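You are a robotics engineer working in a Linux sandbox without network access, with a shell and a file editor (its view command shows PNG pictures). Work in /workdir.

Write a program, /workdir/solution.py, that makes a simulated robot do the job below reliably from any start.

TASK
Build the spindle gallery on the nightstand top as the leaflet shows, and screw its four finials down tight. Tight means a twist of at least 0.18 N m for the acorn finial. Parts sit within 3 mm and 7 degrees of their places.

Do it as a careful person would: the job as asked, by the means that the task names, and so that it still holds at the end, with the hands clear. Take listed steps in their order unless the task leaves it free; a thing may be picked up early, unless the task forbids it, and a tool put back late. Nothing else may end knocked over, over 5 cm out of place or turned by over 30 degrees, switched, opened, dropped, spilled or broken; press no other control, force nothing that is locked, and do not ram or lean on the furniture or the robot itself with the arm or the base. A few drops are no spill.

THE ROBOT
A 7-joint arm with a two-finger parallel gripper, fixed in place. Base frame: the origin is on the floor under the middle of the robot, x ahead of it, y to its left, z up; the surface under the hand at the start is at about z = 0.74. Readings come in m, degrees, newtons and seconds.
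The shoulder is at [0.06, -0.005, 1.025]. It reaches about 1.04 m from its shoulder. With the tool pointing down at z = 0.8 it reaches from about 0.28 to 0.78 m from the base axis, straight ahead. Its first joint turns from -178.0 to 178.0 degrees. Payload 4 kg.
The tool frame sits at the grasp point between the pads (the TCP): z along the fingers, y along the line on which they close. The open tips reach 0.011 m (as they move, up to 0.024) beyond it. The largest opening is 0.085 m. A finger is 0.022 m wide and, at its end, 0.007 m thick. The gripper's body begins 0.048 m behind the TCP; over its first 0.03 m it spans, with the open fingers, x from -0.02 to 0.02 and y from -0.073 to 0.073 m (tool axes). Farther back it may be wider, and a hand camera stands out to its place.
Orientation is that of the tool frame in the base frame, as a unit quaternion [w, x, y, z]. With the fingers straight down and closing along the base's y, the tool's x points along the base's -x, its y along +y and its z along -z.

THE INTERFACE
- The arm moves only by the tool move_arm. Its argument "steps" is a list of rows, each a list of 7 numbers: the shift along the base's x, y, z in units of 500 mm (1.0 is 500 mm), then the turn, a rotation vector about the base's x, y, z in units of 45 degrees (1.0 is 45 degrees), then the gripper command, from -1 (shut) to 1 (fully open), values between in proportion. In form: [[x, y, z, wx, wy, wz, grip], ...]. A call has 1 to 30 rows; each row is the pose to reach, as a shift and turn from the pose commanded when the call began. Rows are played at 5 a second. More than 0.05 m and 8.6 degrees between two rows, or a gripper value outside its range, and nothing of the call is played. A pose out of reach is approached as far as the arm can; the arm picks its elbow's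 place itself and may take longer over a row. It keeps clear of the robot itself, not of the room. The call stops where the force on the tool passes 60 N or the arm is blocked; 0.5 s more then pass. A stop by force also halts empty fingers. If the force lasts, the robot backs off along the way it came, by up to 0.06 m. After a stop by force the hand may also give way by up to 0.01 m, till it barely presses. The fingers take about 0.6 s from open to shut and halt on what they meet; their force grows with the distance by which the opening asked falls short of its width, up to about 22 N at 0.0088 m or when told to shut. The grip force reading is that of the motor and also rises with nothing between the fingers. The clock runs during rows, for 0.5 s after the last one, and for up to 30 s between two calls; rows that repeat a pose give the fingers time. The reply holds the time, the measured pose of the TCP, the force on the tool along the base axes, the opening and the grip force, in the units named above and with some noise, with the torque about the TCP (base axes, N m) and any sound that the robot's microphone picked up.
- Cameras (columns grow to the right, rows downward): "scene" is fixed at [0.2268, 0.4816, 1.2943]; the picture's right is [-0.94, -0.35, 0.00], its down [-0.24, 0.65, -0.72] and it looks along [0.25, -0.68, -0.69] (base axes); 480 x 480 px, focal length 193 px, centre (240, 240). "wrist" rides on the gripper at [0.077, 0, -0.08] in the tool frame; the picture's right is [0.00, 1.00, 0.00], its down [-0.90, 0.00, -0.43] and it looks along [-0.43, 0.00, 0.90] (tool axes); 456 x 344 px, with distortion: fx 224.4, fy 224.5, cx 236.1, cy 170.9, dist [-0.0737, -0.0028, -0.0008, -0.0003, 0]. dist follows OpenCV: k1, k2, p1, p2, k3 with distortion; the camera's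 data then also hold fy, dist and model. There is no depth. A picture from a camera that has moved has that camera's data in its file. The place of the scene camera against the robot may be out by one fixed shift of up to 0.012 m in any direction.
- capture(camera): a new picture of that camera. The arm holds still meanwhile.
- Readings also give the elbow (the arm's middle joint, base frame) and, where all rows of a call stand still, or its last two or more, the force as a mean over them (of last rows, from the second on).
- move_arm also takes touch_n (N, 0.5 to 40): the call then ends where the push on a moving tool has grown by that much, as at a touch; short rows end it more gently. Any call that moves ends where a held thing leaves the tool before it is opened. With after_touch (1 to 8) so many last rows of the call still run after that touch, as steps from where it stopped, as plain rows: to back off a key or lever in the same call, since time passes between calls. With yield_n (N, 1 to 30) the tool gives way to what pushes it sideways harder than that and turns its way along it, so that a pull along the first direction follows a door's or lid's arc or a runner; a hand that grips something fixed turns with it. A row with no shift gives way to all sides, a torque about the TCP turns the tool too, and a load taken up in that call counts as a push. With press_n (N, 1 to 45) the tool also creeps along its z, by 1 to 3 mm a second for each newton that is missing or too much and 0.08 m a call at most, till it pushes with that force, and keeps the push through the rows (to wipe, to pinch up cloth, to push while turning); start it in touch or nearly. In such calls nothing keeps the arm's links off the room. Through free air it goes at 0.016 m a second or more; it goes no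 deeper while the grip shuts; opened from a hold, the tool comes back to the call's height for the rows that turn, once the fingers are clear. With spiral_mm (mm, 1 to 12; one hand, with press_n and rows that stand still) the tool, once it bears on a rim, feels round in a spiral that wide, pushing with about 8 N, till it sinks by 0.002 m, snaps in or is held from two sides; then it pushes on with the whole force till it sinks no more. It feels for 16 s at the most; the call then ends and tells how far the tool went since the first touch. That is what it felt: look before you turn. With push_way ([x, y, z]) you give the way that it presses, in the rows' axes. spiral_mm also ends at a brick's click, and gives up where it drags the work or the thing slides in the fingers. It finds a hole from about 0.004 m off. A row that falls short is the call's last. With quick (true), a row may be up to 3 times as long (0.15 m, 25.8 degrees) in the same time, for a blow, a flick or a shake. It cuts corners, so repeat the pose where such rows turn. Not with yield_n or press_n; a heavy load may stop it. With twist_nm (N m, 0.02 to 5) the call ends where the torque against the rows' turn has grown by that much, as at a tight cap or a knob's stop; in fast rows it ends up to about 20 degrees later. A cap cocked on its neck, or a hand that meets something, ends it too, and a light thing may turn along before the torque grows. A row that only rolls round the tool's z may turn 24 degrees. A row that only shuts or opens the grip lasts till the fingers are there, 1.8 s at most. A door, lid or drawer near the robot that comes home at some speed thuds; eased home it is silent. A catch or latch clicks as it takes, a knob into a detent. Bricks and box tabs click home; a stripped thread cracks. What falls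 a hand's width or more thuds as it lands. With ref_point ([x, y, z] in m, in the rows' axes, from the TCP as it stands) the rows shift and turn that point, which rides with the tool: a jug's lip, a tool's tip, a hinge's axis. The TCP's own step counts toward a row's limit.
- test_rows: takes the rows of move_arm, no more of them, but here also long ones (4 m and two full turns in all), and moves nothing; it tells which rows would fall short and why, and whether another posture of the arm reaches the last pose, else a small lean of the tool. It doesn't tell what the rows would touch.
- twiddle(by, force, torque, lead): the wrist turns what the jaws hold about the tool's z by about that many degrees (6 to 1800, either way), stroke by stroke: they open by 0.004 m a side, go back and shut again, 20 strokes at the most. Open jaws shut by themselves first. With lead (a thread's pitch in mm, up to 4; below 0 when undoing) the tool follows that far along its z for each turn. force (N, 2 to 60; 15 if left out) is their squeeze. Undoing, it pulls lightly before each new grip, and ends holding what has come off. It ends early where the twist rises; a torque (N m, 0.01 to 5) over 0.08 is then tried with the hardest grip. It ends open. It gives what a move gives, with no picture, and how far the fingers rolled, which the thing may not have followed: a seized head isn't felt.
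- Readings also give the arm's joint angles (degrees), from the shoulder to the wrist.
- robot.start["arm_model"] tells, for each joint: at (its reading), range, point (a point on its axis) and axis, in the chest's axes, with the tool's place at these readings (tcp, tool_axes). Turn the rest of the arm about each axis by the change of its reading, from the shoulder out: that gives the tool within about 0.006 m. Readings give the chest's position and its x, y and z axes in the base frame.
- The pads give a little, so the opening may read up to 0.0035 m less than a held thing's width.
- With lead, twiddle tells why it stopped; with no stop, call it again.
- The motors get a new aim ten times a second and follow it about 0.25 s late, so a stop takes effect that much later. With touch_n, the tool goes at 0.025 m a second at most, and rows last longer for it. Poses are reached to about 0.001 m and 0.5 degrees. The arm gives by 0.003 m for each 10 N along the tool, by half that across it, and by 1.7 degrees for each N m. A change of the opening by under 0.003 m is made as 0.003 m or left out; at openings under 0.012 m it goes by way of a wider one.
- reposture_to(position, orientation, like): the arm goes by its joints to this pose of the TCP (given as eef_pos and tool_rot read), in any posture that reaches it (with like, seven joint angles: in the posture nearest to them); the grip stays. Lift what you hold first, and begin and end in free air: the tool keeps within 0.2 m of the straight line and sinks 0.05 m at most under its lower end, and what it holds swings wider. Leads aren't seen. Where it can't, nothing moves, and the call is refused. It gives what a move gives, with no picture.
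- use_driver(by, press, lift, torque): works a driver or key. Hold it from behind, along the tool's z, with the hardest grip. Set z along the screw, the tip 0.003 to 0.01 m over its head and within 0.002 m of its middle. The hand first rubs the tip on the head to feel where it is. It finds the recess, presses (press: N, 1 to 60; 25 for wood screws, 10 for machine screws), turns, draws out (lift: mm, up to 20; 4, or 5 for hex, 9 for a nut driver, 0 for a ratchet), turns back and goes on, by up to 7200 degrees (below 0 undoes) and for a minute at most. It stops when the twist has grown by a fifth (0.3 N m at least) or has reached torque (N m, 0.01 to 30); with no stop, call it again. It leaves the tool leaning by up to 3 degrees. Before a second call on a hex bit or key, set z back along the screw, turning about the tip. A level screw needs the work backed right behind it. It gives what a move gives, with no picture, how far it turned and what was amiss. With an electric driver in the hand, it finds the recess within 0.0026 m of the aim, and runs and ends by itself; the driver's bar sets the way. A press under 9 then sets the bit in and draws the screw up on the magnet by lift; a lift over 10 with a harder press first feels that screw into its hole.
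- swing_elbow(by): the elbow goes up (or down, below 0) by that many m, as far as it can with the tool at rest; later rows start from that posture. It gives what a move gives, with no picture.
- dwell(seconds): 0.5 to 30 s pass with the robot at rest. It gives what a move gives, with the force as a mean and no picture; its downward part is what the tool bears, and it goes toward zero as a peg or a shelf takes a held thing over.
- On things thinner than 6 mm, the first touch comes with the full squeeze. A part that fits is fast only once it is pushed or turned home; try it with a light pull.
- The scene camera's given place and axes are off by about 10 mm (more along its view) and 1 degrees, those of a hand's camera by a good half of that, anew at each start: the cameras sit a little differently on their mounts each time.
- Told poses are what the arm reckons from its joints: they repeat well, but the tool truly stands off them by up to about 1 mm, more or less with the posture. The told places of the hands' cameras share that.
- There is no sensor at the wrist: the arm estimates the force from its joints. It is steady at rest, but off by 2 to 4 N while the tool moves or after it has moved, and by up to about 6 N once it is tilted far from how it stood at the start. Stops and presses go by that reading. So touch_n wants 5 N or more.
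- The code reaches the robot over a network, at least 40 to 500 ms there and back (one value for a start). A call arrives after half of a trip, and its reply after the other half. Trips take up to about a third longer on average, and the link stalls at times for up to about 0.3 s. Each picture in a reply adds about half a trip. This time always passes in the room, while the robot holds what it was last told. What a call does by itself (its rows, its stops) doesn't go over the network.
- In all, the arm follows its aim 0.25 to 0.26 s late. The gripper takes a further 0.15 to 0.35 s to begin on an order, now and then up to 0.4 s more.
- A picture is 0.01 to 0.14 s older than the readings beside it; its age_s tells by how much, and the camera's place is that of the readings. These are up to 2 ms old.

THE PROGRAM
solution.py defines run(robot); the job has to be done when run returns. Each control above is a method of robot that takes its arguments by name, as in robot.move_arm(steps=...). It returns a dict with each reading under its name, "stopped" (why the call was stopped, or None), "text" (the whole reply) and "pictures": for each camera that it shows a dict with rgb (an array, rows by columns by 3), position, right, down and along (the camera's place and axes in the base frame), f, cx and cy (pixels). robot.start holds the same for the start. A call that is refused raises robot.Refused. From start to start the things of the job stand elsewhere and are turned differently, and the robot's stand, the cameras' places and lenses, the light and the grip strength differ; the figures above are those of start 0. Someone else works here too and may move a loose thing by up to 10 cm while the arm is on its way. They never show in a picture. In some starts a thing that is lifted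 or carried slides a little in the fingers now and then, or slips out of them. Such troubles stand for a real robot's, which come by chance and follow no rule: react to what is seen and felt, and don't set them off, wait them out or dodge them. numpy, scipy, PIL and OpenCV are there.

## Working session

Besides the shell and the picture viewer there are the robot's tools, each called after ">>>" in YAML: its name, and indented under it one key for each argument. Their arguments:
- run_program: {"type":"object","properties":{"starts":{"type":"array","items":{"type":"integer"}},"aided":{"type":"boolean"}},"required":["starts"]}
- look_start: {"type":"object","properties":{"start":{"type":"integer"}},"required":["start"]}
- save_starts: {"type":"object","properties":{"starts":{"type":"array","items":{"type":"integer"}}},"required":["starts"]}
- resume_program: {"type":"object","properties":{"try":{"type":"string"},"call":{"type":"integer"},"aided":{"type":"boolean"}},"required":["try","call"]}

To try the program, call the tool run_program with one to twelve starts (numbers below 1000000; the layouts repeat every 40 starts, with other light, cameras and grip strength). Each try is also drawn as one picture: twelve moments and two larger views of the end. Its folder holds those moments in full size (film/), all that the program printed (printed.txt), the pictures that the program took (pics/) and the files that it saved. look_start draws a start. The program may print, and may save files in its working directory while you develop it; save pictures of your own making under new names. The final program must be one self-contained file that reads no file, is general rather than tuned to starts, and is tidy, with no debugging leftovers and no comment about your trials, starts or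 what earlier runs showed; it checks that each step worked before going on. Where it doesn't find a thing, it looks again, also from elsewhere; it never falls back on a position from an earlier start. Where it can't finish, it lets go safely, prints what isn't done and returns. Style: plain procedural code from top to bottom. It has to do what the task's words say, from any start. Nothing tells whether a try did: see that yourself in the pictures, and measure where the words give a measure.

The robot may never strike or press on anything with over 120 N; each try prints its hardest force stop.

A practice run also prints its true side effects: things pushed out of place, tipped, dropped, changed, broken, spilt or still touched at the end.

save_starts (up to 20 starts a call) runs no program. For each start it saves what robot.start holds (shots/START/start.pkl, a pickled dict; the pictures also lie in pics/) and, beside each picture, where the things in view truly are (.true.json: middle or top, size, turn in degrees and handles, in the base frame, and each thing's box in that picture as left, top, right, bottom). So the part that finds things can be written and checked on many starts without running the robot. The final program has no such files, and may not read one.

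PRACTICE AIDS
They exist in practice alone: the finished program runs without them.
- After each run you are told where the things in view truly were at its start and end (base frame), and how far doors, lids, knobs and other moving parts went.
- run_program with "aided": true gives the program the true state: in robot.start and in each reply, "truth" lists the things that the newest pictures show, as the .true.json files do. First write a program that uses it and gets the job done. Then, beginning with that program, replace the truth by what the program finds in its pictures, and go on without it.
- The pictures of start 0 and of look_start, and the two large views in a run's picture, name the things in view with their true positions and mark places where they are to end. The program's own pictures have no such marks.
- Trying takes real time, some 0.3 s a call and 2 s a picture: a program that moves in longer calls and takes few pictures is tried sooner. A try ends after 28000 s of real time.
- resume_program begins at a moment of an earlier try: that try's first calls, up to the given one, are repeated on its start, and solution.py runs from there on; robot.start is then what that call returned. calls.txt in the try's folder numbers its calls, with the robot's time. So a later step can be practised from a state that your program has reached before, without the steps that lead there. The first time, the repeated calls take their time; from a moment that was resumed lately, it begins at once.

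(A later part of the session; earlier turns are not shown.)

```bash
cd /workdir && ls && ls dev src runs | head -150 && wc -l src/* && cat src/10_head* src/20_motion*
```

```text
dev
pics
runs
shots
solution.py
src
start0
dev:
ba.py
base.py
build.py
col.py
collect.py
drop.py
geo.py
lay.py
logm.py
m_scene_0.png
m_scene_10.png
m_wrist_0.png
m_wrist_10.png
mk.py
mont.py
motion0.py
o.png
o2.png
off.py
or0.png
or1.png
ortho.py
pc.py
s.sh
src_v1
stats.py
t1.py
t10.py
t11.py
t2.py
t3.py
t4.py
t5.py
t6.py
t7.py
t8.py
t9.py
v.py
wrap.py
x1.py
z.py

runs:
002_start1
004_start0
005_start0
006_start0
007_start0
008_start0
009_start0
010_start0
011_start0
012_start0
013_start0
014_start1
014_start10
014_start25
014_start5
015_start1
015_start10
015_start11
015_start12
015_start25
015_start3
015_start5
015_start6
016_start6
017_start10
017_start12
017_start25
017_start5
018_start0
019_start10
019_start12
019_start25
019_start5
020_start10
020_start12
020_start2
020_start25
020_start4
020_start5
020_start7
020_start8
021_start13
021_start14
021_start15
021_start16
021_start17
021_start9

src:
10_head.py
20_motion.py
30_vision.py
35_map.py
38_plan.py
40_steps.py
  156 src/10_head.py
  154 src/20_motion.py
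  285 src/30_vision.py
  142 src/35_map.py
   85 src/38_plan.py
  360 src/40_steps.py
 1182 total
"""Builds the spindle gallery on the nightstand top and screws its four finials tight.

Lengths are in metres and angles in degrees, in the robot's base frame.
"""
import math
from types import SimpleNamespace

import cv2
import numpy as np
from scipy.optimize import least_squares
from scipy.spatial.transform import Rotation

FULL_OPEN = 0.085
CAMERA_PLACE = np.array([0.077, 0.0, -0.08])
CAMERA_TILT = 25.5
CAMERA_AXES = Rotation.from_euler("ZX", [90.0, -CAMERA_TILT], degrees=True).as_matrix()
WRIST_BOXES = [((0.035, -0.018, -0.125), (0.1, 0.018, -0.072)), ((0.035, -0.05, -0.18), (0.088, 0.05, -0.13)),
               ((-0.06, -0.02, -0.125), (-0.035, 0.02, -0.07)), ((-0.048, -0.048, -0.36), (0.048, 0.048, -0.12))]
UP = np.array([0.0, 0.0, 1.0])

# Boxes as length, width and height; turned parts as (height, radius) along their outline.
BOXES = {"top": (0.310, 0.184, 0.018), "rack": (0.136, 0.136, 0.018), "leaflet": (0.42, 0.193, 0.265),
         "long rail": (0.292, 0.022, 0.016), "short rail": (0.166, 0.022, 0.016)}
PROFILES = {"post": [(0.0, 0.0108), (0.050, 0.0108)],
            "spindle": [(0.0, 0.003), (0.0065, 0.0065), (0.0565, 0.0065), (0.063, 0.003)],
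            "finial": [(0.0, 0.0102), (0.008, 0.0122), (0.012, 0.013), (0.016, 0.0128), (0.020, 0.0117),
                       (0.024, 0.0095), (0.027, 0.007), (0.0295, 0.0038), (0.031, 0.0005)]}
COUNTS = {"post": 4, "spindle": 9, "long rail": 1, "short rail": 2, "finial": 4}

# Places on the nightstand top, in its own frame, and heights over the bench.
RODS = [(-0.135, 0.072), (0.135, 0.072), (-0.135, -0.072), (0.135, -0.072)]
HOLES = [(x, 0.072) for x in (-0.09, -0.045, 0.0, 0.045, 0.09)] + [(x, y) for x in (-0.135, 0.135) for y in (0.024, -0.024)]
RACK_HOLES = [(x, y) for x in (-0.045, 0.0, 0.045) for y in (-0.045, 0.0, 0.045)]
TOP_FACE, POST_TOP, RAIL_TOP, ROD_TIP = 0.018, 0.068, 0.084, 0.094
TENON = 0.0065

# The leaflet's steps in their order: part, place, yaw and height. A short rail's x points to its notched end.
STEPS = ([("post", rod, 0.0, TOP_FACE) for rod in RODS] + [("spindle", hole, 0.0, TOP_FACE - TENON) for hole in HOLES]
         + [("long rail", (0.0, 0.072), 0.0, POST_TOP)] + [("short rail", (x, 0.0), 90.0, POST_TOP) for x in (-0.135, 0.135)]
         + [("finial", rod, 0.0, RAIL_TOP) for rod in RODS])

# For each part: its width, how high it is gripped, and how far above its seat it meets the rod's tip or the hole's rim.
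WIDTHS = {"post": 0.0216, "spindle": 0.013, "long rail": 0.022, "short rail": 0.022, "finial": 0.026}
GRIP_HEIGHTS = {"post": 0.035, "spindle": 0.0435, "long rail": 0.0165, "short rail": 0.0165, "finial": 0.017}
ENTRIES = {"post": ROD_TIP - TOP_FACE, "spindle": TENON, "long rail": ROD_TIP - POST_TOP, "short rail": ROD_TIP - POST_TOP,
           "finial": ROD_TIP - RAIL_TOP}

STEEPEST = {"post": 45, "spindle": 45, "long rail": 15, "short rail": 15, "finial": 0}

S = SimpleNamespace()


class Trouble(Exception):
    """A step did not work out."""


# ---------------------------------------------------------------- geometry

def wrap(angle):
    return (angle + 180.0) % 360.0 - 180.0


def heading(v):
    return math.degrees(math.atan2(v[1], v[0]))


def unit(angle):
    return np.array([math.cos(math.radians(angle)), math.sin(math.radians(angle)), 0.0])


def spun(angle):
    return np.c_[unit(angle), unit(angle + 90.0), UP]


def flat(v):
    return np.linalg.norm(np.asarray(v)[..., :2], axis=-1)


def thing(kind, xy, yaw=0.0, height=0.0):
    """A thing whose underside's middle stands at xy, so high over the bench."""
    return SimpleNamespace(kind=kind, pos=np.array([xy[0], xy[1], S.bench + height]), rot=spun(yaw), hole=None)


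def yaw_of(part):
    return heading(part.rot[:, 0])


def at(part, xy, z=0.0):
    """Base-frame places of points given in a thing's own frame."""
    xy = np.asarray(xy, float)
    return part.pos + xy @ part.rot[:, :2].T + z * part.rot[:, 2]


def carried(part, pos, rot):
    """A thing given in a frame, as it stands when that frame has this place and these axes."""
    return SimpleNamespace(kind=part.kind, pos=pos + rot @ part.pos, rot=rot @ part.rot)


def relative(part, pos, rot):
    """The inverse of carried."""
    return carried(part, -rot.T @ pos, rot.T)


def cloud(part):
    """Points that span a thing's convex hull."""
    if part.kind in BOXES:
        length, width, height = BOXES[part.kind]
        local = np.array([(x * length, y * width, z) for x in (-0.5, 0.5) for y in (-0.5, 0.5) for z in (0, height)])
    else:
        local = np.array([r * unit(a) + z * UP for z, r in PROFILES[part.kind] for a in range(0, 360, 10)])
    return part.pos + local @ part.rot.T


def skin(part):
    """Points all over what a hand from above can meet of a thing. The leaflet stands like a roof."""
    if part.kind not in BOXES:
        return cloud(part)
    length, width, height = BOXES[part.kind]
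    x, y = np.meshgrid(*[np.linspace(-size / 2, size / 2, int(size / 0.005) + 2) for size in (length, width)])
    z = height * (1 - 2 * np.abs(y) / width) if part.kind == "leaflet" else np.full_like(x, height)
    local = np.c_[x.ravel(), y.ravel(), z.ravel()]
    if part.kind == "top":
        local = np.vstack([local, [(*rod, z) for rod in RODS for z in np.linspace(TOP_FACE, ROD_TIP, 12)]])
    return part.pos + local @ part.rot.T


def gap(points, boxes):
    """The least distance from the points to any of the boxes; below zero inside one."""
    beyond = np.maximum(boxes[:, None, 0] - points, points - boxes[:, None, 1])
    return (np.linalg.norm(np.maximum(beyond, 0), axis=2) + np.minimum(beyond.max(axis=2), 0)).min(initial=1.0)


def room(p, rot, width, points, held=None):
    """How far the hand at a pose, with what it holds, stays from these points."""
    boxes = [*hand_boxes(width), *WRIST_BOXES] + ([(cloud(held).min(axis=0), cloud(held).max(axis=0))] if held else [])
    return gap((points[flat(points - p) < 0.24] - p) @ rot, np.array(boxes))


def lowest(p, rot):
    """How low the wrist and its camera hang at a pose."""
    return p[2] + (np.array(WRIST_BOXES) * rot[2]).min(axis=1).sum(axis=1).min()


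def hand_boxes(width):
    """The gripper at an opening, as (lower corner, upper corner) boxes in the tool frame."""
    tip, half = finger_reach(width), width / 2
    finger = [((-0.011, half, tip - 0.02), (0.011, half + 0.008, tip)),
              ((-0.012, half, tip - 0.04), (0.012, half + 0.016, tip - 0.02)),
              ((-0.02, min(half, 0.013), -0.075), (0.02, half + 0.034, tip - 0.04))]
    mirrored = [((a[0], -b[1], a[2]), (b[0], -a[1], b[2])) for a, b in finger]
    return np.array(finger + mirrored + [((-0.038, -0.07, -0.14), (0.038, 0.07, -0.06))])


def finger_reach(width):
    """How far the fingertips stand out beyond the grasp point."""
    return math.sqrt(0.0572 ** 2 - (width / 2 - 0.0015) ** 2) - 0.0322 + 0.0035 * width / FULL_OPEN


# ---------------------------------------------------------------- the arm

def orientation(yaw, pitch=0.0, roll=0.0):
    """Fingers down with the camera on the side of yaw; pitch swings the fingertips to that side."""
    return Rotation.from_euler("ZYX", [yaw, -pitch, 180.0 + roll], degrees=True).as_matrix()


def note(reply):
    w, x, y, z = reply["tool_rot"]
    S.reply, S.rot, S.pos = reply, Rotation.from_quat([x, y, z, w]).as_matrix(), np.array(reply["eef_pos"]) + S.bias


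def wake(robot):
    S.robot, S.bias, S.mount, S.bench = robot, np.zeros(3), np.zeros(6), 0.74
    S.top = S.rack = S.leaflet = S.held = None
    S.loose, S.built, S.offsets = [], [], []
    note(robot.start)
    S.aim, S.aim_rot, S.width = S.pos, S.rot, FULL_OPEN
    model = robot.start["arm_model"]
    joints = np.array(model["point"])
    S.shoulder = np.array(robot.start["chest position"]) + [joints[0, 0], joints[0, 1], joints[1, 2]]
    S.upper, S.fore = np.linalg.norm(joints[3] - joints[1]), np.linalg.norm(joints[5] - joints[3])
    S.hand = np.linalg.norm(np.array(model["tcp"]) - joints[5])
    S.reach = S.upper + S.fore - 0.008


def azimuth(p):
    return heading(np.asarray(p)[:2] - S.shoulder[:2])


def radius(p):
    return flat(np.asarray(p)[..., :2] - S.shoulder[:2])


def reachable(p, rot):
    wrist = p - S.hand * rot[:, 2] - S.shoulder
    span = np.linalg.norm(wrist)
    if not 0.262 < span < S.reach or rot[2, 2] > -0.3 or abs(polar(p, rot)[3]) > 160:
        return False
    out = unit(heading(wrist))
    rise = math.asin(wrist[2] / span) + math.acos((S.upper ** 2 + span ** 2 - S.fore ** 2) / (2 * S.upper * span))
    forearm = (wrist - S.upper * (out * math.cos(rise) + UP * math.sin(rise))) / S.fore
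    return np.cross(forearm, rot[:, 2]) @ np.cross(UP, out) > 0.17 and forearm @ rot[:, 2] > -0.28


def play(poses, **options):
    """Runs through the poses. Returns whether the last one was reached."""
    grip = float(np.clip(2 * S.width / FULL_OPEN - 1, -1, 1))
    while poses:
        count = 1
        while count < min(30, len(poses)) and np.trace(poses[count][1] @ S.aim_rot.T) > -0.3:
            count += 1
        batch, poses = poses[:count], poses[count:]
        rows = [[*((p - S.aim) / 0.5), *(Rotation.from_matrix(rot @ S.aim_rot.T).as_rotvec(degrees=True) / 45), grip]
                for p, rot in batch]
        note(S.robot.move_arm(steps=np.array(rows).tolist(), **options))
        S.aim, S.aim_rot = batch[-1]
        lost = S.held and ("left the tool" in (S.reply["stopped"] or "") or S.reply["opening"] < WIDTHS[S.held.kind] / 2)
        if lost or S.reply["stopped"] or np.linalg.norm(S.pos - S.aim) > 0.004:
            S.aim, S.aim_rot = S.pos, S.rot
            if lost:
                log("LOST", S.held.kind, S.pos * 1000, S.reply["opening"], S.reply["clock"])
                kind, S.held = S.held.kind, None
                raise Trouble(f"a {kind} slipped out of the fingers")
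            return False
        S.aim = S.aim + 0.3 * (S.pos - S.aim)
        S.aim_rot = between(S.aim_rot, S.rot, 0.3)
    return True


def between(first, last, share):
    return Rotation.from_rotvec(share * Rotation.from_matrix(last @ first.T).as_rotvec()).as_matrix() @ first


def glide(p, rot=None, step=0.015, **options):
    """Moves in a straight line. Returns whether it got there."""
    rot = S.aim_rot if rot is None else rot
    turn = math.degrees(Rotation.from_matrix(rot @ S.aim_rot.T).magnitude())
    count = max(math.ceil(np.linalg.norm(p - S.aim) / step), math.ceil(turn / 5), 1)
    return play([(S.aim + (p - S.aim) * (i + 1) / count, between(S.aim_rot, rot, (i + 1) / count)) for i in range(count)], **options)


def settle(p, rot):
    """Goes to a pose close by as exactly as the arm can."""
    glide(p, rot)
    for _ in range(3):
        if flat(S.pos - p) < 0.00045:
            break
        glide(S.aim + (p - S.pos) * [1, 1, 0], rot)


def set_opening(width):
    S.width = width
    play([(S.aim, S.aim_rot)] * 2)


def polar(p, rot, spin=0.0):
    """A pose as radius, azimuth and height, with yaw from the radial line, pitch and roll."""
    yaw, pitch, roll = Rotation.from_matrix(rot).as_euler("ZYX", degrees=True)
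    return np.array([radius(p), azimuth(p), p[2], spin + wrap(yaw - azimuth(p) - spin), -pitch, wrap(roll - 180.0)])


def pose_of(key):
    """The inverse of polar; a pose beyond the arm's reach is drawn in."""
    p, rot = S.shoulder * [1, 1, 0] + key[0] * unit(key[1]) + key[2] * UP, orientation(key[1] + key[3], key[4], key[5])
    wrist = p - S.hand * rot[:, 2] - S.shoulder
    excess = flat(wrist) - math.sqrt((S.reach - 0.0002) ** 2 - wrist[2] ** 2)
    return p - max(excess, 0.0) * unit(heading(wrist)), rot


def route(p, rot, height, limit):
    """Poses up to a height, round the shoulder within a radius, and down to the goal."""
    first, last = polar(S.aim, S.aim_rot, np.clip(S.reply["joint angles"][6], -90, 90)), polar(p, rot)
    keys = np.array([first, first, first, last, last, last])
    keys[1:5, 2] = np.maximum(keys[1:5, 2], height)
    keys[2:4, 0] = np.minimum(keys[2:4, 0], limit)
    for key in keys[1:5]:
        while np.abs(key[4:]).max() > 3 and not reachable(*pose_of(key)):
            key[4:] *= 0.9
    poses = []
    for a, b in zip(keys, keys[1:]):
        d = b - a
        shift = math.hypot(d[0], d[2], max(a[0], b[0]) * math.radians(d[1]))
        count = math.ceil(max(shift / 0.035, math.hypot(d[1] + d[3], d[4], d[5]) / 7.0))
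        poses += [pose_of(a + d * (i + 1) / count) for i in range(count)]
    return poses or [(p, rot)]


def travel(p, rot, height=None):
    """Goes to a pose by a route that clears the work and the leaflet."""
    points = skin(S.leaflet)[::3] if S.leaflet else np.zeros((0, 3))
    height = height or S.bench + 0.185
    for _ in range(3):
        ends = min(room(*pose, S.reply["opening"], points, S.held) for pose in ((p, rot), (S.aim, S.aim_rot)))
        for level, limit in [(height, limit) for limit in (1.0, 0.6, 0.52, 0.44, 0.36)] + [(S.bench + 0.36, 0.5)]:
            poses = route(p, rot, level, limit)
            if all(room(*pose, S.reply["opening"], points, S.held) > min(ends - 0.002, 0.02) for pose in poses):
                break
        if play(poses + poses[-1:] * 2):
            return
        log("travel stopped", S.reply["stopped"], (S.pos - p) * 1000, S.reply["joint angles"])
        if S.reply["stopped"]:
            break
        key = polar(S.aim, S.aim_rot, np.clip(S.reply["joint angles"][6], -90, 90))
        glide(*pose_of([np.clip(key[0], 0.35, 0.6), key[1], max(key[2] + 0.02, height), np.clip(key[3], -120, 120), 0, 0]))
    raise Trouble("the arm was stopped on its way")


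def view_pose(target, distance, yaw, pitch, above=0.0):
    """The pose from which a target shows so many degrees above the middle of the picture."""
    rot, sight = orientation(yaw, pitch), math.radians(CAMERA_TILT - above)
    return target - rot @ (distance * np.array([-math.sin(sight), 0.0, math.cos(sight)]) + CAMERA_PLACE), rot
```

```bash
cd /workdir && cat src/30_vision*
```

```text
# ---------------------------------------------------------------- pictures

def look():
    """Takes a wrist picture, and ties the tool's readings to the camera's."""
    pic = picture(S.robot.capture(camera="wrist")["pictures"]["wrist"], S.reply["opening"])
    S.offsets.append(pic.tool_pos - S.reply["eef_pos"])
    bias = np.median(S.offsets[-7:], axis=0)
    S.bias, S.aim, S.pos, S.rot = bias, S.aim + bias - S.bias, pic.tool_pos, pic.tool_rot
    return pic


def picture(raw, opening):
    u, _, vt = np.linalg.svd(np.c_[raw["right"], raw["down"], raw["along"]])
    pic = SimpleNamespace(raw=raw, rgb=raw["rgb"].astype(np.float32), axes=u @ vt, opening=opening, blind=None)
    pic.tool_rot = pic.axes @ CAMERA_AXES.T
    pic.tool_pos = raw["position"] - pic.tool_rot @ CAMERA_PLACE
    logs = np.log(cv2.GaussianBlur(pic.rgb, (0, 0), 0.8) + 6.0)
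    pic.tint = logs[..., ::2] - logs[..., 1:2]
    return pic


def camera(pic):
    """The camera's true place and axes, with the error of its mount taken out."""
    return pic.raw["position"] + pic.axes @ S.mount[:3], pic.axes @ Rotation.from_rotvec(S.mount[3:]).as_matrix()


def project(pic, points):
    place, axes = camera(pic)
    d = (np.asarray(points) - place) @ axes
    depth = np.maximum(d[..., 2], 1e-3)
    x, y = np.clip(d[..., 0] / depth, -1.5, 1.5), np.clip(d[..., 1] / depth, -1.5, 1.5)
    k1, k2, p1, p2, k3 = pic.raw["dist"]
    r = np.minimum(x * x + y * y, 2.6)
    gain = 1 + r * (k1 + r * (k2 + r * k3))
    x, y = x * gain + 2 * p1 * x * y + p2 * (r + 2 * x * x), y * gain + p1 * (r + 2 * y * y) + 2 * p2 * x * y
    return np.stack([pic.raw["cx"] + pic.raw["f"] * x, pic.raw["cy"] + pic.raw["fy"] * y], axis=-1)


def unproject(pic, pixels, z):
    """Where the rays through these pixels meet the level z."""
    lens = np.array([[pic.raw["f"], 0, pic.raw["cx"]], [0, pic.raw["fy"], pic.raw["cy"]], [0, 0, 1.0]])
    xy = cv2.undistortPoints(np.array(pixels, float).reshape(-1, 1, 2), lens, np.array(pic.raw["dist"], float))[:, 0]
    place, axes = camera(pic)
    rays = np.c_[xy, np.ones(len(xy))] @ axes.T
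    return place + rays * ((z - place[2]) / np.minimum(rays[:, 2:], -1e-3))


def sample(image, pixels, outside=0.0):
    pixels = pixels.astype(np.float32)
    return cv2.remap(image, pixels[..., 0], pixels[..., 1], cv2.INTER_LINEAR,
                     borderMode=cv2.BORDER_CONSTANT, borderValue=(outside,) * 3)


def outline(pic, points, spacing=3.0):
    """Points along the silhouette of a convex body, and their level outward normals."""
    place, _ = camera(pic)
    shadow = (points[:, :2] - place[:2]) / np.maximum(place[2] - points[:, 2:], 0.005)
    order = cv2.convexHull(shadow.astype(np.float32), returnPoints=False).ravel()
    corners, ahead = points[order], points[np.roll(order, -1)]
    sides = shadow[np.roll(order, -1)] - shadow[order]
    lengths = np.linalg.norm(sides, axis=1) + 1e-9
    ends = np.cumsum(lengths)
    marks = np.linspace(0, ends[-1], int(np.clip(ends[-1] * pic.raw["f"] / spacing, 16, 400)), endpoint=False)
    side = np.searchsorted(ends, marks, side="right")
    share = (1 - (ends[side] - marks) / lengths[side])[:, None]
    normals = np.c_[sides[:, 1], -sides[:, 0], np.zeros(len(sides))] / lengths[:, None]
    return corners[side] * (1 - share) + ahead[side] * share, normals[side]


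def covered(pic, bodies):
    """The pixels that these convex bodies fill."""
    mask = np.zeros(pic.rgb.shape[:2], np.uint8)
    for points in bodies:
        cv2.fillPoly(mask, [np.round(project(pic, outline(pic, points)[0])).astype(np.int32)], 1)
    return mask.astype(np.float32)


def blind(pic):
    """The pixels that the gripper hides."""
    if pic.blind is None:
        mask = np.zeros(pic.rgb.shape[:2], np.uint8)
        for low, high in hand_boxes(pic.opening):
            corners = np.array([(x, y, z) for x in (low[0], high[0]) for y in (low[1], high[1]) for z in (max(low[2], -0.09), high[2])])
            pixels = project(pic, pic.tool_pos + corners @ pic.tool_rot.T)
            cv2.fillConvexPoly(mask, cv2.convexHull(np.round(pixels).astype(np.int32)), 1)
        pic.blind = cv2.dilate(mask, np.ones((7, 7), np.uint8)).astype(np.float32)
    return pic.blind


def known(but=None):
    """All things whose places are known."""
    built = [carried(part, S.top.pos, S.top.rot) for part in S.built]
    return [part for part in [S.top, S.rack, S.leaflet, *S.loose, *built] if part and part is not but]


def hidden(pic, but=None):
    """The pixels filled by the gripper, by what it holds and by all things but one."""
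    things = [part for part in known(but) if part.kind != "leaflet"]
    things += [carried(S.held, pic.tool_pos, pic.tool_rot)] if S.held and but is not S.held else []
    return np.maximum(blind(pic), covered(pic, [cloud(part) for part in things]))


def tints(pic, pixels):
    """How much redder and how much bluer than the bench the picture is at these pixels."""
    tint = sample(pic.tint, pixels) - S.bench_tint
    return tint[..., 0], tint[..., 1]


def crossings(pic, points, normals, span):
    """Pixels across an outline at each of its points, half a pixel apart; and a pixel's size there."""
    pixel = 0.0005 / np.linalg.norm(project(pic, points + 0.0005 * normals) - project(pic, points), axis=1).clip(1e-3)
    steps = np.arange(-2 * span - 7, 2 * span + 8)
    return project(pic, points[:, None] + normals[:, None] * (pixel[:, None] * steps / 2)[..., None]), pixel


def window(values, first, last):
    """For each place along the crossings, the mean of the samples from first to last beside it."""
    return np.mean([values[:, 7 + i:values.shape[1] - 7 + i] for i in range(first, last + 1)], axis=0)


def wood_edges(pic, pixels, clear):
    """The sample at which wood gives way to the bench on each crossing, and whether it does."""
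    red, blue = tints(pic, pixels)
    inner, outer = window(red, -6, -1), window(red, 1, 6)
    plain = (window(red, 4, 7) < 0.4 * inner + 0.01) & (window(red, 4, 7) < 0.1) & (window(blue, 4, 7) < 0.1)
    score = np.where(plain & clear & (inner - outer > 0.08), inner - outer, 0.0) * (1 - 0.3 * np.abs(np.linspace(-1, 1, inner.shape[1])))
    best = score.argmax(axis=1)
    colours = sample(pic.rgb, pixels)[np.arange(len(best))[:, None], best[:, None] + np.arange(15)]
    wood, bench = colours[:, :3].mean(axis=1), colours[:, -3:].mean(axis=1)
    contrast = wood - bench
    share = ((colours[:, 2:-2] - bench[:, None]) * contrast[:, None]).sum(axis=2) / ((contrast ** 2).sum(axis=1)[:, None] + 1.0)
    return best + share.clip(-0.1, 1.1).sum(axis=1) - 5.5, score.max(axis=1) > 0


def face_edges(pic, pixels, clear):
    """The sample at which a bright wooden face first falls off on each crossing, and whether it does."""
    light = sample(pic.rgb, pixels)[..., 0]
    inner = window(light, -7, -4)
    fall = (window(light, -3, -1) - window(light, 1, 3)) / (inner + 6.0)
    peak = (fall >= np.roll(fall, 1, axis=1)) & (fall >= np.roll(fall, -1, axis=1)) & (fall > 0.09)
    valid = peak & clear & (window(tints(pic, pixels)[0], -7, -4) > 0.12) & (inner > 0.75 * np.median(inner[:, 0]))
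    valid[:, [0, -1]] = False
    best = valid.argmax(axis=1).clip(1, None)
    before, middle, after = fall[np.arange(len(best))[:, None], best[:, None] + np.arange(-1, 2)].T
    return best + ((after - before) / (2 * (2 * middle - before - after) + 1e-6)).clip(-1, 1), valid.any(axis=1)


def fit(part, pics, span=8):
    """Shifts and turns a thing until its outline lies on the edges in the pictures: for a board, that of its face.

    Returns the share of the visible outline that matches, and how uncertain the place is.
    """
    board = part.kind in ("top", "rack")
    masks = [hidden(pic, part) for pic in pics]
    for reach in (span, max(span // 2, 2), 2, 2):
        rows, values, weights, visible = [], [], [], 0
        for pic, mask in zip(pics, masks):
            points, normals = outline(pic, cloud(part)[1::2] if board else cloud(part))
            pixels, pixel = crossings(pic, points, normals, reach)
            clear = window(sample(mask, pixels, 1.0), -7, 7) == 0
            place, found = wood_edges(pic, pixels, clear)
            if board:
                side_shows = ((camera(pic)[0] - points) * normals).sum(axis=1) > 0.004
                rim, seen = face_edges(pic, pixels, clear)
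                place, found = np.where(side_shows, rim, place), np.where(side_shows, 0.4 * seen, found)
            arm = np.cross(points - part.pos, normals)[:, 2] * (part.kind in BOXES or part.rot[2, 2] < 0.9)
            rows.append(np.c_[normals[:, :2], arm])
            values.append((place / 2 - reach) * pixel)
            weights.append(found / pixel)
            visible += clear[:, 2 * reach].sum()
        rows, values, weights = np.vstack(rows), np.concatenate(values), np.concatenate(weights)
        if np.count_nonzero(weights) < 8:
            return 0.0, 1.0
        move = np.zeros(3)
        for slack in np.geomspace(reach, max(reach / 4, 0.5), 6):
            miss = (values - rows @ move) * weights
            trust = weights ** 2 / (1 + (miss / slack) ** 2) ** 2
            normal = rows.T @ (rows * trust[:, None]) + np.diag([1e4, 1e4, 1e2])
            move = np.linalg.solve(normal, rows.T @ (values * trust))
        part.pos = part.pos + [move[0], move[1], 0.0]
        part.rot = spun(math.degrees(move[2])) @ part.rot
    quality = np.count_nonzero((weights > 0) & (np.abs(miss) < 1.2)) / max(visible, 1)
    return min(quality, 1.0), math.sqrt(np.trace(np.linalg.inv(normal)[:2, :2]))


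def dot(pic, point, radius, search=0.004, axes=np.eye(3)):
    """The middle of the dark hole near this point, in the plane through it, or None."""
    cell = radius / 8
    half = int((search + 2 * radius) / cell)
    x, y = np.meshgrid(np.arange(-half, half + 1) * cell, np.arange(-half, half + 1) * cell)
    places = point + x[..., None] * axes[:, 0] + y[..., None] * axes[:, 1]
    pixels = project(pic, places)
    light = np.log(sample(pic.rgb, pixels, 1.0)[..., 0] + 6.0)
    inside = np.hypot(*np.mgrid[-16:17, -16:17])
    disc, ring = (inside <= 7).astype(np.float32), ((inside >= 10) & (inside <= 12.5)).astype(np.float32)
    response = cv2.filter2D(light, -1, ring / ring.sum() - disc / disc.sum())
    response[np.hypot(x, y) > search] = 0
    row, col = np.unravel_index(response.argmax(), response.shape)
    if response[row, col] < 0.2:
        return None
    centre = places[row, col]
    spokes = np.array([unit(a) for a in range(0, 360, 15)]) @ axes.T
    steps = np.linspace(0.3, 1.6, 27) * radius
    for _ in range(3):
        pixels = project(pic, centre + spokes[:, None] * steps[:, None])
        if not (pixels > 1).all() or not (pixels < np.array(pic.rgb.shape[1::-1]) - 2).all():
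            return None
        red = sample(pic.rgb, pixels)[..., 0]
        face, dark = red[:, -4:].mean(axis=1, keepdims=True), red[:, :8].mean(axis=1, keepdims=True)
        good = (face > 1.25 * dark + 2)[:, 0] & (face > 0.7 * np.median(face))[:, 0]
        if good.sum() < 17:
            return None
        rim = steps[0] + ((face - red) / np.maximum(face - dark, 1)).clip(0, 1).sum(axis=1) * (steps[1] - steps[0])
        design = np.c_[spokes @ axes[:, :2], np.ones(len(spokes))]
        trust = good * 1.0
        for _ in range(3):
            shift = np.linalg.lstsq(design * trust[:, None], rim * trust, rcond=None)[0]
            trust = good / (1 + ((rim - design @ shift) / (0.08 * radius)) ** 2)
        centre = centre + axes[:, :2] @ shift[:2]
    return centre if abs(shift[2] / radius - 1) < 0.3 and trust.mean() > 0.5 else None


def dark_spots(pic, z):
    """All small dark spots on a bright ground, as places at the level z."""
    red = cv2.GaussianBlur(pic.rgb[..., 0], (0, 0), 0.7)
    ground = cv2.morphologyEx(red, cv2.MORPH_CLOSE, cv2.getStructuringElement(cv2.MORPH_ELLIPSE, (17, 17)))
    count, _, stats, centres = cv2.connectedComponentsWithStats(((red < 0.82 * ground) & (ground > 60)).astype(np.uint8))
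    keep = [i for i in range(1, count) if 3 <= stats[i, 4] <= 220 and max(stats[i, 2:4]) < 2 * min(stats[i, 2:4]) + 2]
    return unproject(pic, centres[keep], z) if keep else np.zeros((0, 3))


def spot_top(pic):
    """The nightstand top, from the pattern of its empty holes, or None."""
    spots = dark_spots(pic, S.bench + TOP_FACE)
    gaps = flat(spots[:, None] - spots)
    best, most = None, 7.0
    for i, j in zip(*np.nonzero(np.abs(gaps - 0.18) < 0.016)):
        scale = gaps[i, j] / 0.18
        top = thing("top", (spots[i] + spots[j]) / 2, heading(spots[j] - spots[i]))
        top.pos = at(top, (0.0, -0.072 * scale))
        misses = flat(at(top, np.array(HOLES) * scale)[:, None] - spots).min(axis=1)
        score = (1 - (misses / 0.012).clip(0, 1) ** 2).sum()
        if score > most:
            best, most = top, score
    return best


def sight_holes(pic, top):
    """Pairs of hole number and pixel for the top's holes in a picture, given its rough place."""
    expected = at(top, HOLES, TOP_FACE)
    spots = dark_spots(pic, expected[0, 2])
    shifts = (spots[:, None] - expected).reshape(-1, 3)
    shifts = shifts[flat(shifts) < 0.03]
    if not len(shifts):
        return []
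    votes = (flat(shifts[:, None] - shifts) < 0.007).sum(axis=1)
    shift = np.median(shifts[flat(shifts - shifts[votes.argmax()]) < 0.007], axis=0)
    found = [(i, dot(pic, place + shift, 0.004, 0.008)) for i, place in enumerate(expected)]
    return [(i, project(pic, place)) for i, place in found if place is not None] if votes.max() >= 4 else []


def adjust_mount(sightings, top):
    """Solves for the camera mount's error, the top's place and the bench's height. Returns the error in pixels."""
    def misses(x):
        S.mount, top.pos, top.rot = x[:6], x[6:9], spun(math.degrees(x[9]))
        holes = at(top, HOLES, TOP_FACE)
        errors = [(project(pic, holes[[i for i, _ in seen]]) - [uv for _, uv in seen]).ravel() for pic, seen in sightings]
        return np.concatenate(errors + [x[:3] * 30, x[3:6] * 20, [(x[8] - 0.74) * 1000]])

    start = np.r_[S.mount, top.pos, math.radians(yaw_of(top))]
    errors = misses(least_squares(misses, start, loss="soft_l1", f_scale=0.4, x_scale=0.01).x)
    S.bench = top.pos[2]
    return np.median(np.abs(errors))


def learn_bench_tint(pics, top):
    ring = [(x, y) for x in np.linspace(-0.18, 0.18, 25) for y in np.linspace(-0.12, 0.12, 17) if abs(x) > 0.17 or abs(y) > 0.11]
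    found = []
    for pic in pics:
        pixels = project(pic, at(top, ring))[None]
        found.append(sample(pic.tint, pixels)[sample(blind(pic), pixels, 1.0) == 0])
    found = np.concatenate(found)
    S.bench_tint = np.median(found[found[:, 0] < np.percentile(found[:, 0], 70)], axis=0)
```

```bash
cd /workdir && cat src/35_map* src/38_plan*
```

```text
# ---------------------------------------------------------------- the map of the bench

CELL = 0.0025


def grid():
    """Cells of the bench round the top: rows follow y and columns follow x."""
    steps = np.arange(-300, 301) * CELL
    x, y = np.meshgrid(S.map_middle[0] + steps, S.map_middle[1] + steps)
    return np.dstack([x, y, np.full_like(x, S.bench)])


def cells_of(points):
    return (np.asarray(points)[..., :2] - S.map_middle[:2]) / CELL + 300


def footprint(part, margin=0.0):
    mask = np.zeros((601, 601), np.uint8)
    cv2.fillConvexPoly(mask, cv2.convexHull(np.round(cells_of(cloud(part)) * 16).astype(np.int32)), 1, shift=4)
    return cv2.distanceTransform(1 - mask, cv2.DIST_L2, 3) * CELL <= margin


def carve(pics, height):
    """For each cell at a height: whether all views show wood there, whether they show the bench, or paper."""
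    places = grid() + height * UP
    views, wood, bench, paper = np.zeros((4, 601, 601))
    for pic in pics:
        pixels = project(pic, places)
        seen = sample(blind(pic), pixels, 1.0) == 0
        red, blue = tints(pic, pixels)
        views += seen
        wood += seen & (red - 0.7 * np.maximum(blue, 0) > 0.13)
        bench += seen & (np.abs(red) < 0.08) & (blue < 0.06)
        paper += seen & (blue > 0.11) & (red > 0.04)
    enough = views >= 2
    return enough & (wood > 0.85 * views), enough & (bench > 0.7 * views), enough & (paper > 0.85 * views)


def best_match(values, bands, allowed, yaws):
    """The score, place and yaw at which a pattern best fits a map. Each band is a weight and its half length and y limits."""
    half = int(max(band[1] for band in bands) / CELL * 1.5) + 2
    y, x = np.mgrid[-half:half + 1, -half:half + 1] * CELL
    best = (-1.0, S.map_middle, 0.0)
    for yaw in yaws:
        along, across = x * unit(yaw)[0] + y * unit(yaw)[1], y * unit(yaw)[0] - x * unit(yaw)[1]
        kernel, taken = np.zeros(x.shape, np.float32), np.zeros(x.shape, bool)
        for weight, length, low, high in bands:
            band = (np.abs(along) <= length) & (across >= low) & (across <= high) & ~taken
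            kernel, taken = kernel + np.float32(weight / band.sum()) * band, taken | band
        score = np.where(allowed, cv2.filter2D(values.astype(np.float32), -1, kernel), -1)
        row, col = np.unravel_index(score.argmax(), score.shape)
        if score[row, col] > best[0]:
            best = (score[row, col], S.map_middle[:2] + (np.array([col, row]) - 300) * CELL, yaw)
    return best


def find_box(kind, wood, allowed, yaws):
    length, width, _ = BOXES[kind]
    bands = [(1.0, length / 2, -width / 2, width / 2), (-0.6, length / 2 + 0.01, -width / 2 - 0.01, width / 2 + 0.01)]
    score, xy, yaw = best_match(wood, bands, allowed, yaws)
    return thing(kind, xy, yaw) if score > 0.55 else None


def find_leaflet(paper, bench):
    length, depth, _ = BOXES["leaflet"]
    bands = [(0.5, length / 2, 0.0, 0.025), (-0.5, length / 2 + 0.02, -0.015, 0.015)]
    allowed = (flat(grid() - S.top.pos) < 0.55) & S.surface
    score, xy, yaw = best_match(paper * 1.0 - bench, bands, allowed, azimuth(S.top.pos) - 90 + np.arange(-70, 71, 2))
    log("leaflet", score)
    return thing("leaflet", xy + depth / 2 * unit(yaw + 90)[:2], yaw) if score > 0.5 else None


def bench_surface(bench):
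    """The cells of the bench: the hull of the plain patches that reach up to the top."""
    plain = cv2.morphologyEx(bench.astype(np.uint8), cv2.MORPH_OPEN, np.ones((5, 5), np.uint8))
    _, labels = cv2.connectedComponents(plain | footprint(S.top, 0.02))
    joined = np.argwhere((labels == labels[tuple(cells_of(S.top.pos).astype(int)[::-1])]) & (plain > 0))
    return cv2.fillConvexPoly(np.zeros_like(plain), cv2.convexHull(joined[:, ::-1].astype(np.int32)), 1) > 0


def missing(kind):
    return COUNTS[kind] - sum(part.kind == kind for part in S.loose + S.built)


def take_stock(pics):
    """Finds the top, the rack, the leaflet and the loose parts in the pictures of a survey."""
    wood, (_, bench, paper) = carve(pics, 0.008)[0], carve(pics, 0.0)
    S.loose = [part for part in S.loose if part.hole]
    if fit(S.top, pics, 4)[0] < 0.6:
        top = find_box("top", wood, flat(grid() - S.top.pos) < 0.16, yaw_of(S.top) + np.arange(-60, 61, 2))
        if top is None:
            raise Trouble("the nightstand top is not to be seen")
        S.top = top
        fit(S.top, pics, 4)
    S.surface = bench_surface(bench)
    S.leaflet = find_leaflet(paper, bench) or S.leaflet
    for part in known():
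        wood &= S.surface & ~footprint(part, 0.004)
    if S.rack is None:
        S.rack = find_box("rack", wood, S.surface, range(0, 90, 3))
        if S.rack:
            fit(S.rack, pics, 4)
            S.loose += [racked(hole) for hole in RACK_HOLES]
            wood &= ~footprint(S.rack, 0.004)
    for kind in ("long rail", "short rail"):
        for _ in range(missing(kind)):
            rail = find_box(kind, wood, S.surface, range(0, 180, 2))
            if rail and fit(rail, pics, 4)[0] > 0.4:
                log(kind, fit(rail, pics, 2))
                S.loose.append(rail)
                wood &= ~footprint(rail, 0.004)
    find_turned(pics, wood)


def racked(hole):
    part = thing("spindle", at(S.rack, hole), 0.0, TOP_FACE - TENON)
    part.hole = hole
    return part


def find_turned(pics, wood):
    """Tries each kind of turned part on each small patch of wood, and keeps the best matches."""
    spread = np.hypot(*np.mgrid[-10:11, -10:11])
    disc, ring = spread <= 4, (spread > 7) & (spread <= 10)
    fill = cv2.filter2D(wood.astype(np.float32), -1, (disc / disc.sum() - ring / ring.sum()).astype(np.float32))
    fill = cv2.GaussianBlur(fill, (0, 0), 1.5) * (radius(grid()) < 1.02)
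    tall = cv2.blur(carve(pics, 0.043)[0].astype(np.float32), (5, 5))
    matches = []
    for _ in range(24):
        row, col = np.unravel_index(fill.argmax(), fill.shape)
        if fill[row, col] < 0.25:
            break
        cv2.circle(fill, (int(col), int(row)), 8, 0, -1)
        xy = S.map_middle[:2] + (np.array([col, row]) - 300) * CELL
        for part, share in ((thing("post", xy), tall[row, col]), (thing("finial", xy), 1 - tall[row, col])):
            matches.append((fit(part, pics, 4)[0] * (0.6 + 0.4 * share), part))
    for quality, part in sorted(matches, key=lambda match: -match[0]):
        if quality > 0.35 and missing(part.kind) and all(flat(part.pos - other.pos) > 0.018 for other in S.loose):
            log("found", part.kind, part.pos[:2] * 1000, quality)
            S.loose.append(part)


# ---------------------------------------------------------------- choosing grips

def lies(part):
    return part.rot[2, 2] < 0.7


def grips(part, steepest):
    """The ways to hold a part, best first: the part in the tool frame, and the roll with which the hand takes it."""
    rail = part.kind in BOXES
    alongs = {"long rail": (0.05, 0.065, 0.08, 0.1), "short rail": (0.0, 0.015, 0.03, 0.045)}.get(part.kind, (0.0,))
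    pitches = (55, 60, 65, -35, 70, -30, 90) if lies(part) else (0, 8, -8, 15, -15, 25, -25, 35, 45, 55)
    for pitch in (pitch for pitch in pitches if abs(pitch) <= steepest):
        up, floor = (-np.sign(pitch) * unit(0), -WIDTHS[part.kind] / 2) if lies(part) else (UP, 0.0)
        for roll in (0, 6, -6, 12, -12) if rail else (0,):
            for along in alongs:
                for yaw in (0, 180) if rail else (0,):
                    rot = orientation(yaw, pitch)
                    p = along * unit(yaw) + GRIP_HEIGHTS[part.kind] * UP - 0.01 * rot[:, 2]
                    tips = (p + 0.024 * rot[:, 2]) @ up - 0.011 * abs(rot[:, 0] @ up) - 0.026 * abs(math.sin(math.radians(roll)))
                    origin = SimpleNamespace(kind=part.kind, pos=np.zeros(3), rot=np.eye(3))
                    yield relative(origin, p + max(floor + 0.0025 - tips, 0.0) * up, rot), roll


def tool_for(held, goal, spin=0.0, roll=0.0):
    """The tool's pose that brings what it holds onto a goal, spun about the goal's z."""
    rot = goal.rot @ spun(spin) @ held.rot.T
    p = goal.pos - rot @ held.pos
    rolled = Rotation.from_rotvec(roll * goal.rot[:, 0], degrees=True).as_matrix() @ rot
    return p + 0.01 * (rot[:, 2] - rolled[:, 2]), rolled


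def best_way(held, goal, rise, points, roll=0.0, facing=None):
    """How the hand best comes down to a goal from so high above, with its camera toward facing if it can; or None."""
    spins = {"long rail": (0, 180), "short rail": (0,)}.get(held.kind, (0, 180) if lies(goal) else range(0, 360, 10))
    points = points[flat(points - goal.pos) < 0.3]
    ways = []
    for spin in spins:
        p, rot = tool_for(held, goal, spin, roll)
        if reachable(p, rot) and reachable(p + rise * UP, rot) and lowest(p, rot) > S.bench + 0.01:
            turn = polar(p, rot)[3] if facing is None else wrap(heading(rot[:, 0]) - facing)
            near = points[flat(points - p) < 0.14 + 0.3 * flat(rot[:, 2])]
            for slack in (0.007, 0.0045, 0.0025):
                width = WIDTHS[held.kind] + 2 * slack
                free = min(room(p + up * UP, rot, width, near) for up in ((0.0, 0.02) if rot[2, 2] > -0.99 else (0.0,)))
                worth = min(free, slack + 0.001) - 0.003 * (turn / 180) ** 2
                ways.append(SimpleNamespace(worth=worth, free=free, spin=spin, roll=roll, width=width))
                if free > slack:
                    break
    return max(ways, key=lambda way: way.worth, default=None)


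def obstacles(but=None):
    return np.vstack([skin(part) for part in known(but)])


def choose_grip(part, goal, steepest):
    """A grip that suits both where a part is and its goal, with the way to take it; or None."""
    points = obstacles(part)
    best, most = None, 0.0005
    for held, roll in grips(part, steepest):
        take = best_way(held, part, 0.04, points, roll)
        put = take and take.free > most and best_way(held, goal, ENTRIES[part.kind] + 0.012, points)
        if put and min(take.free, put.free) > most:
            best, most = (held, take), min(take.free, put.free) + 0.001
            if most > 0.0045:
                break
    return best


def free_places(part):
    """Clear places on the bench within easy reach, the nearest first."""
    clear = S.surface.copy()
    for other in known(part):
        clear &= ~footprint(other, 0.03 if other.kind == "leaflet" else 0.0)
    space = cv2.distanceTransform(np.pad(clear[1:-1, 1:-1], 1).astype(np.uint8), cv2.DIST_L2, 3) * CELL
    cells = grid()[::8, ::8][space[::8, ::8] > 0.055]
    cells = cells[(radius(cells) > 0.33) & (radius(cells) < 0.64)]
    for xy in cells[np.argsort(flat(cells - part.pos))]:
        for turn in (0, 30, -30, 60, -60, 90) if part.kind in BOXES else (0,):
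            place = thing(part.kind, xy, yaw_of(part) + turn)
            cols, rows = np.clip(cells_of(skin(place)).astype(int), 0, 600).T
            if space[rows, cols].min() > 0.04:
                yield place
```

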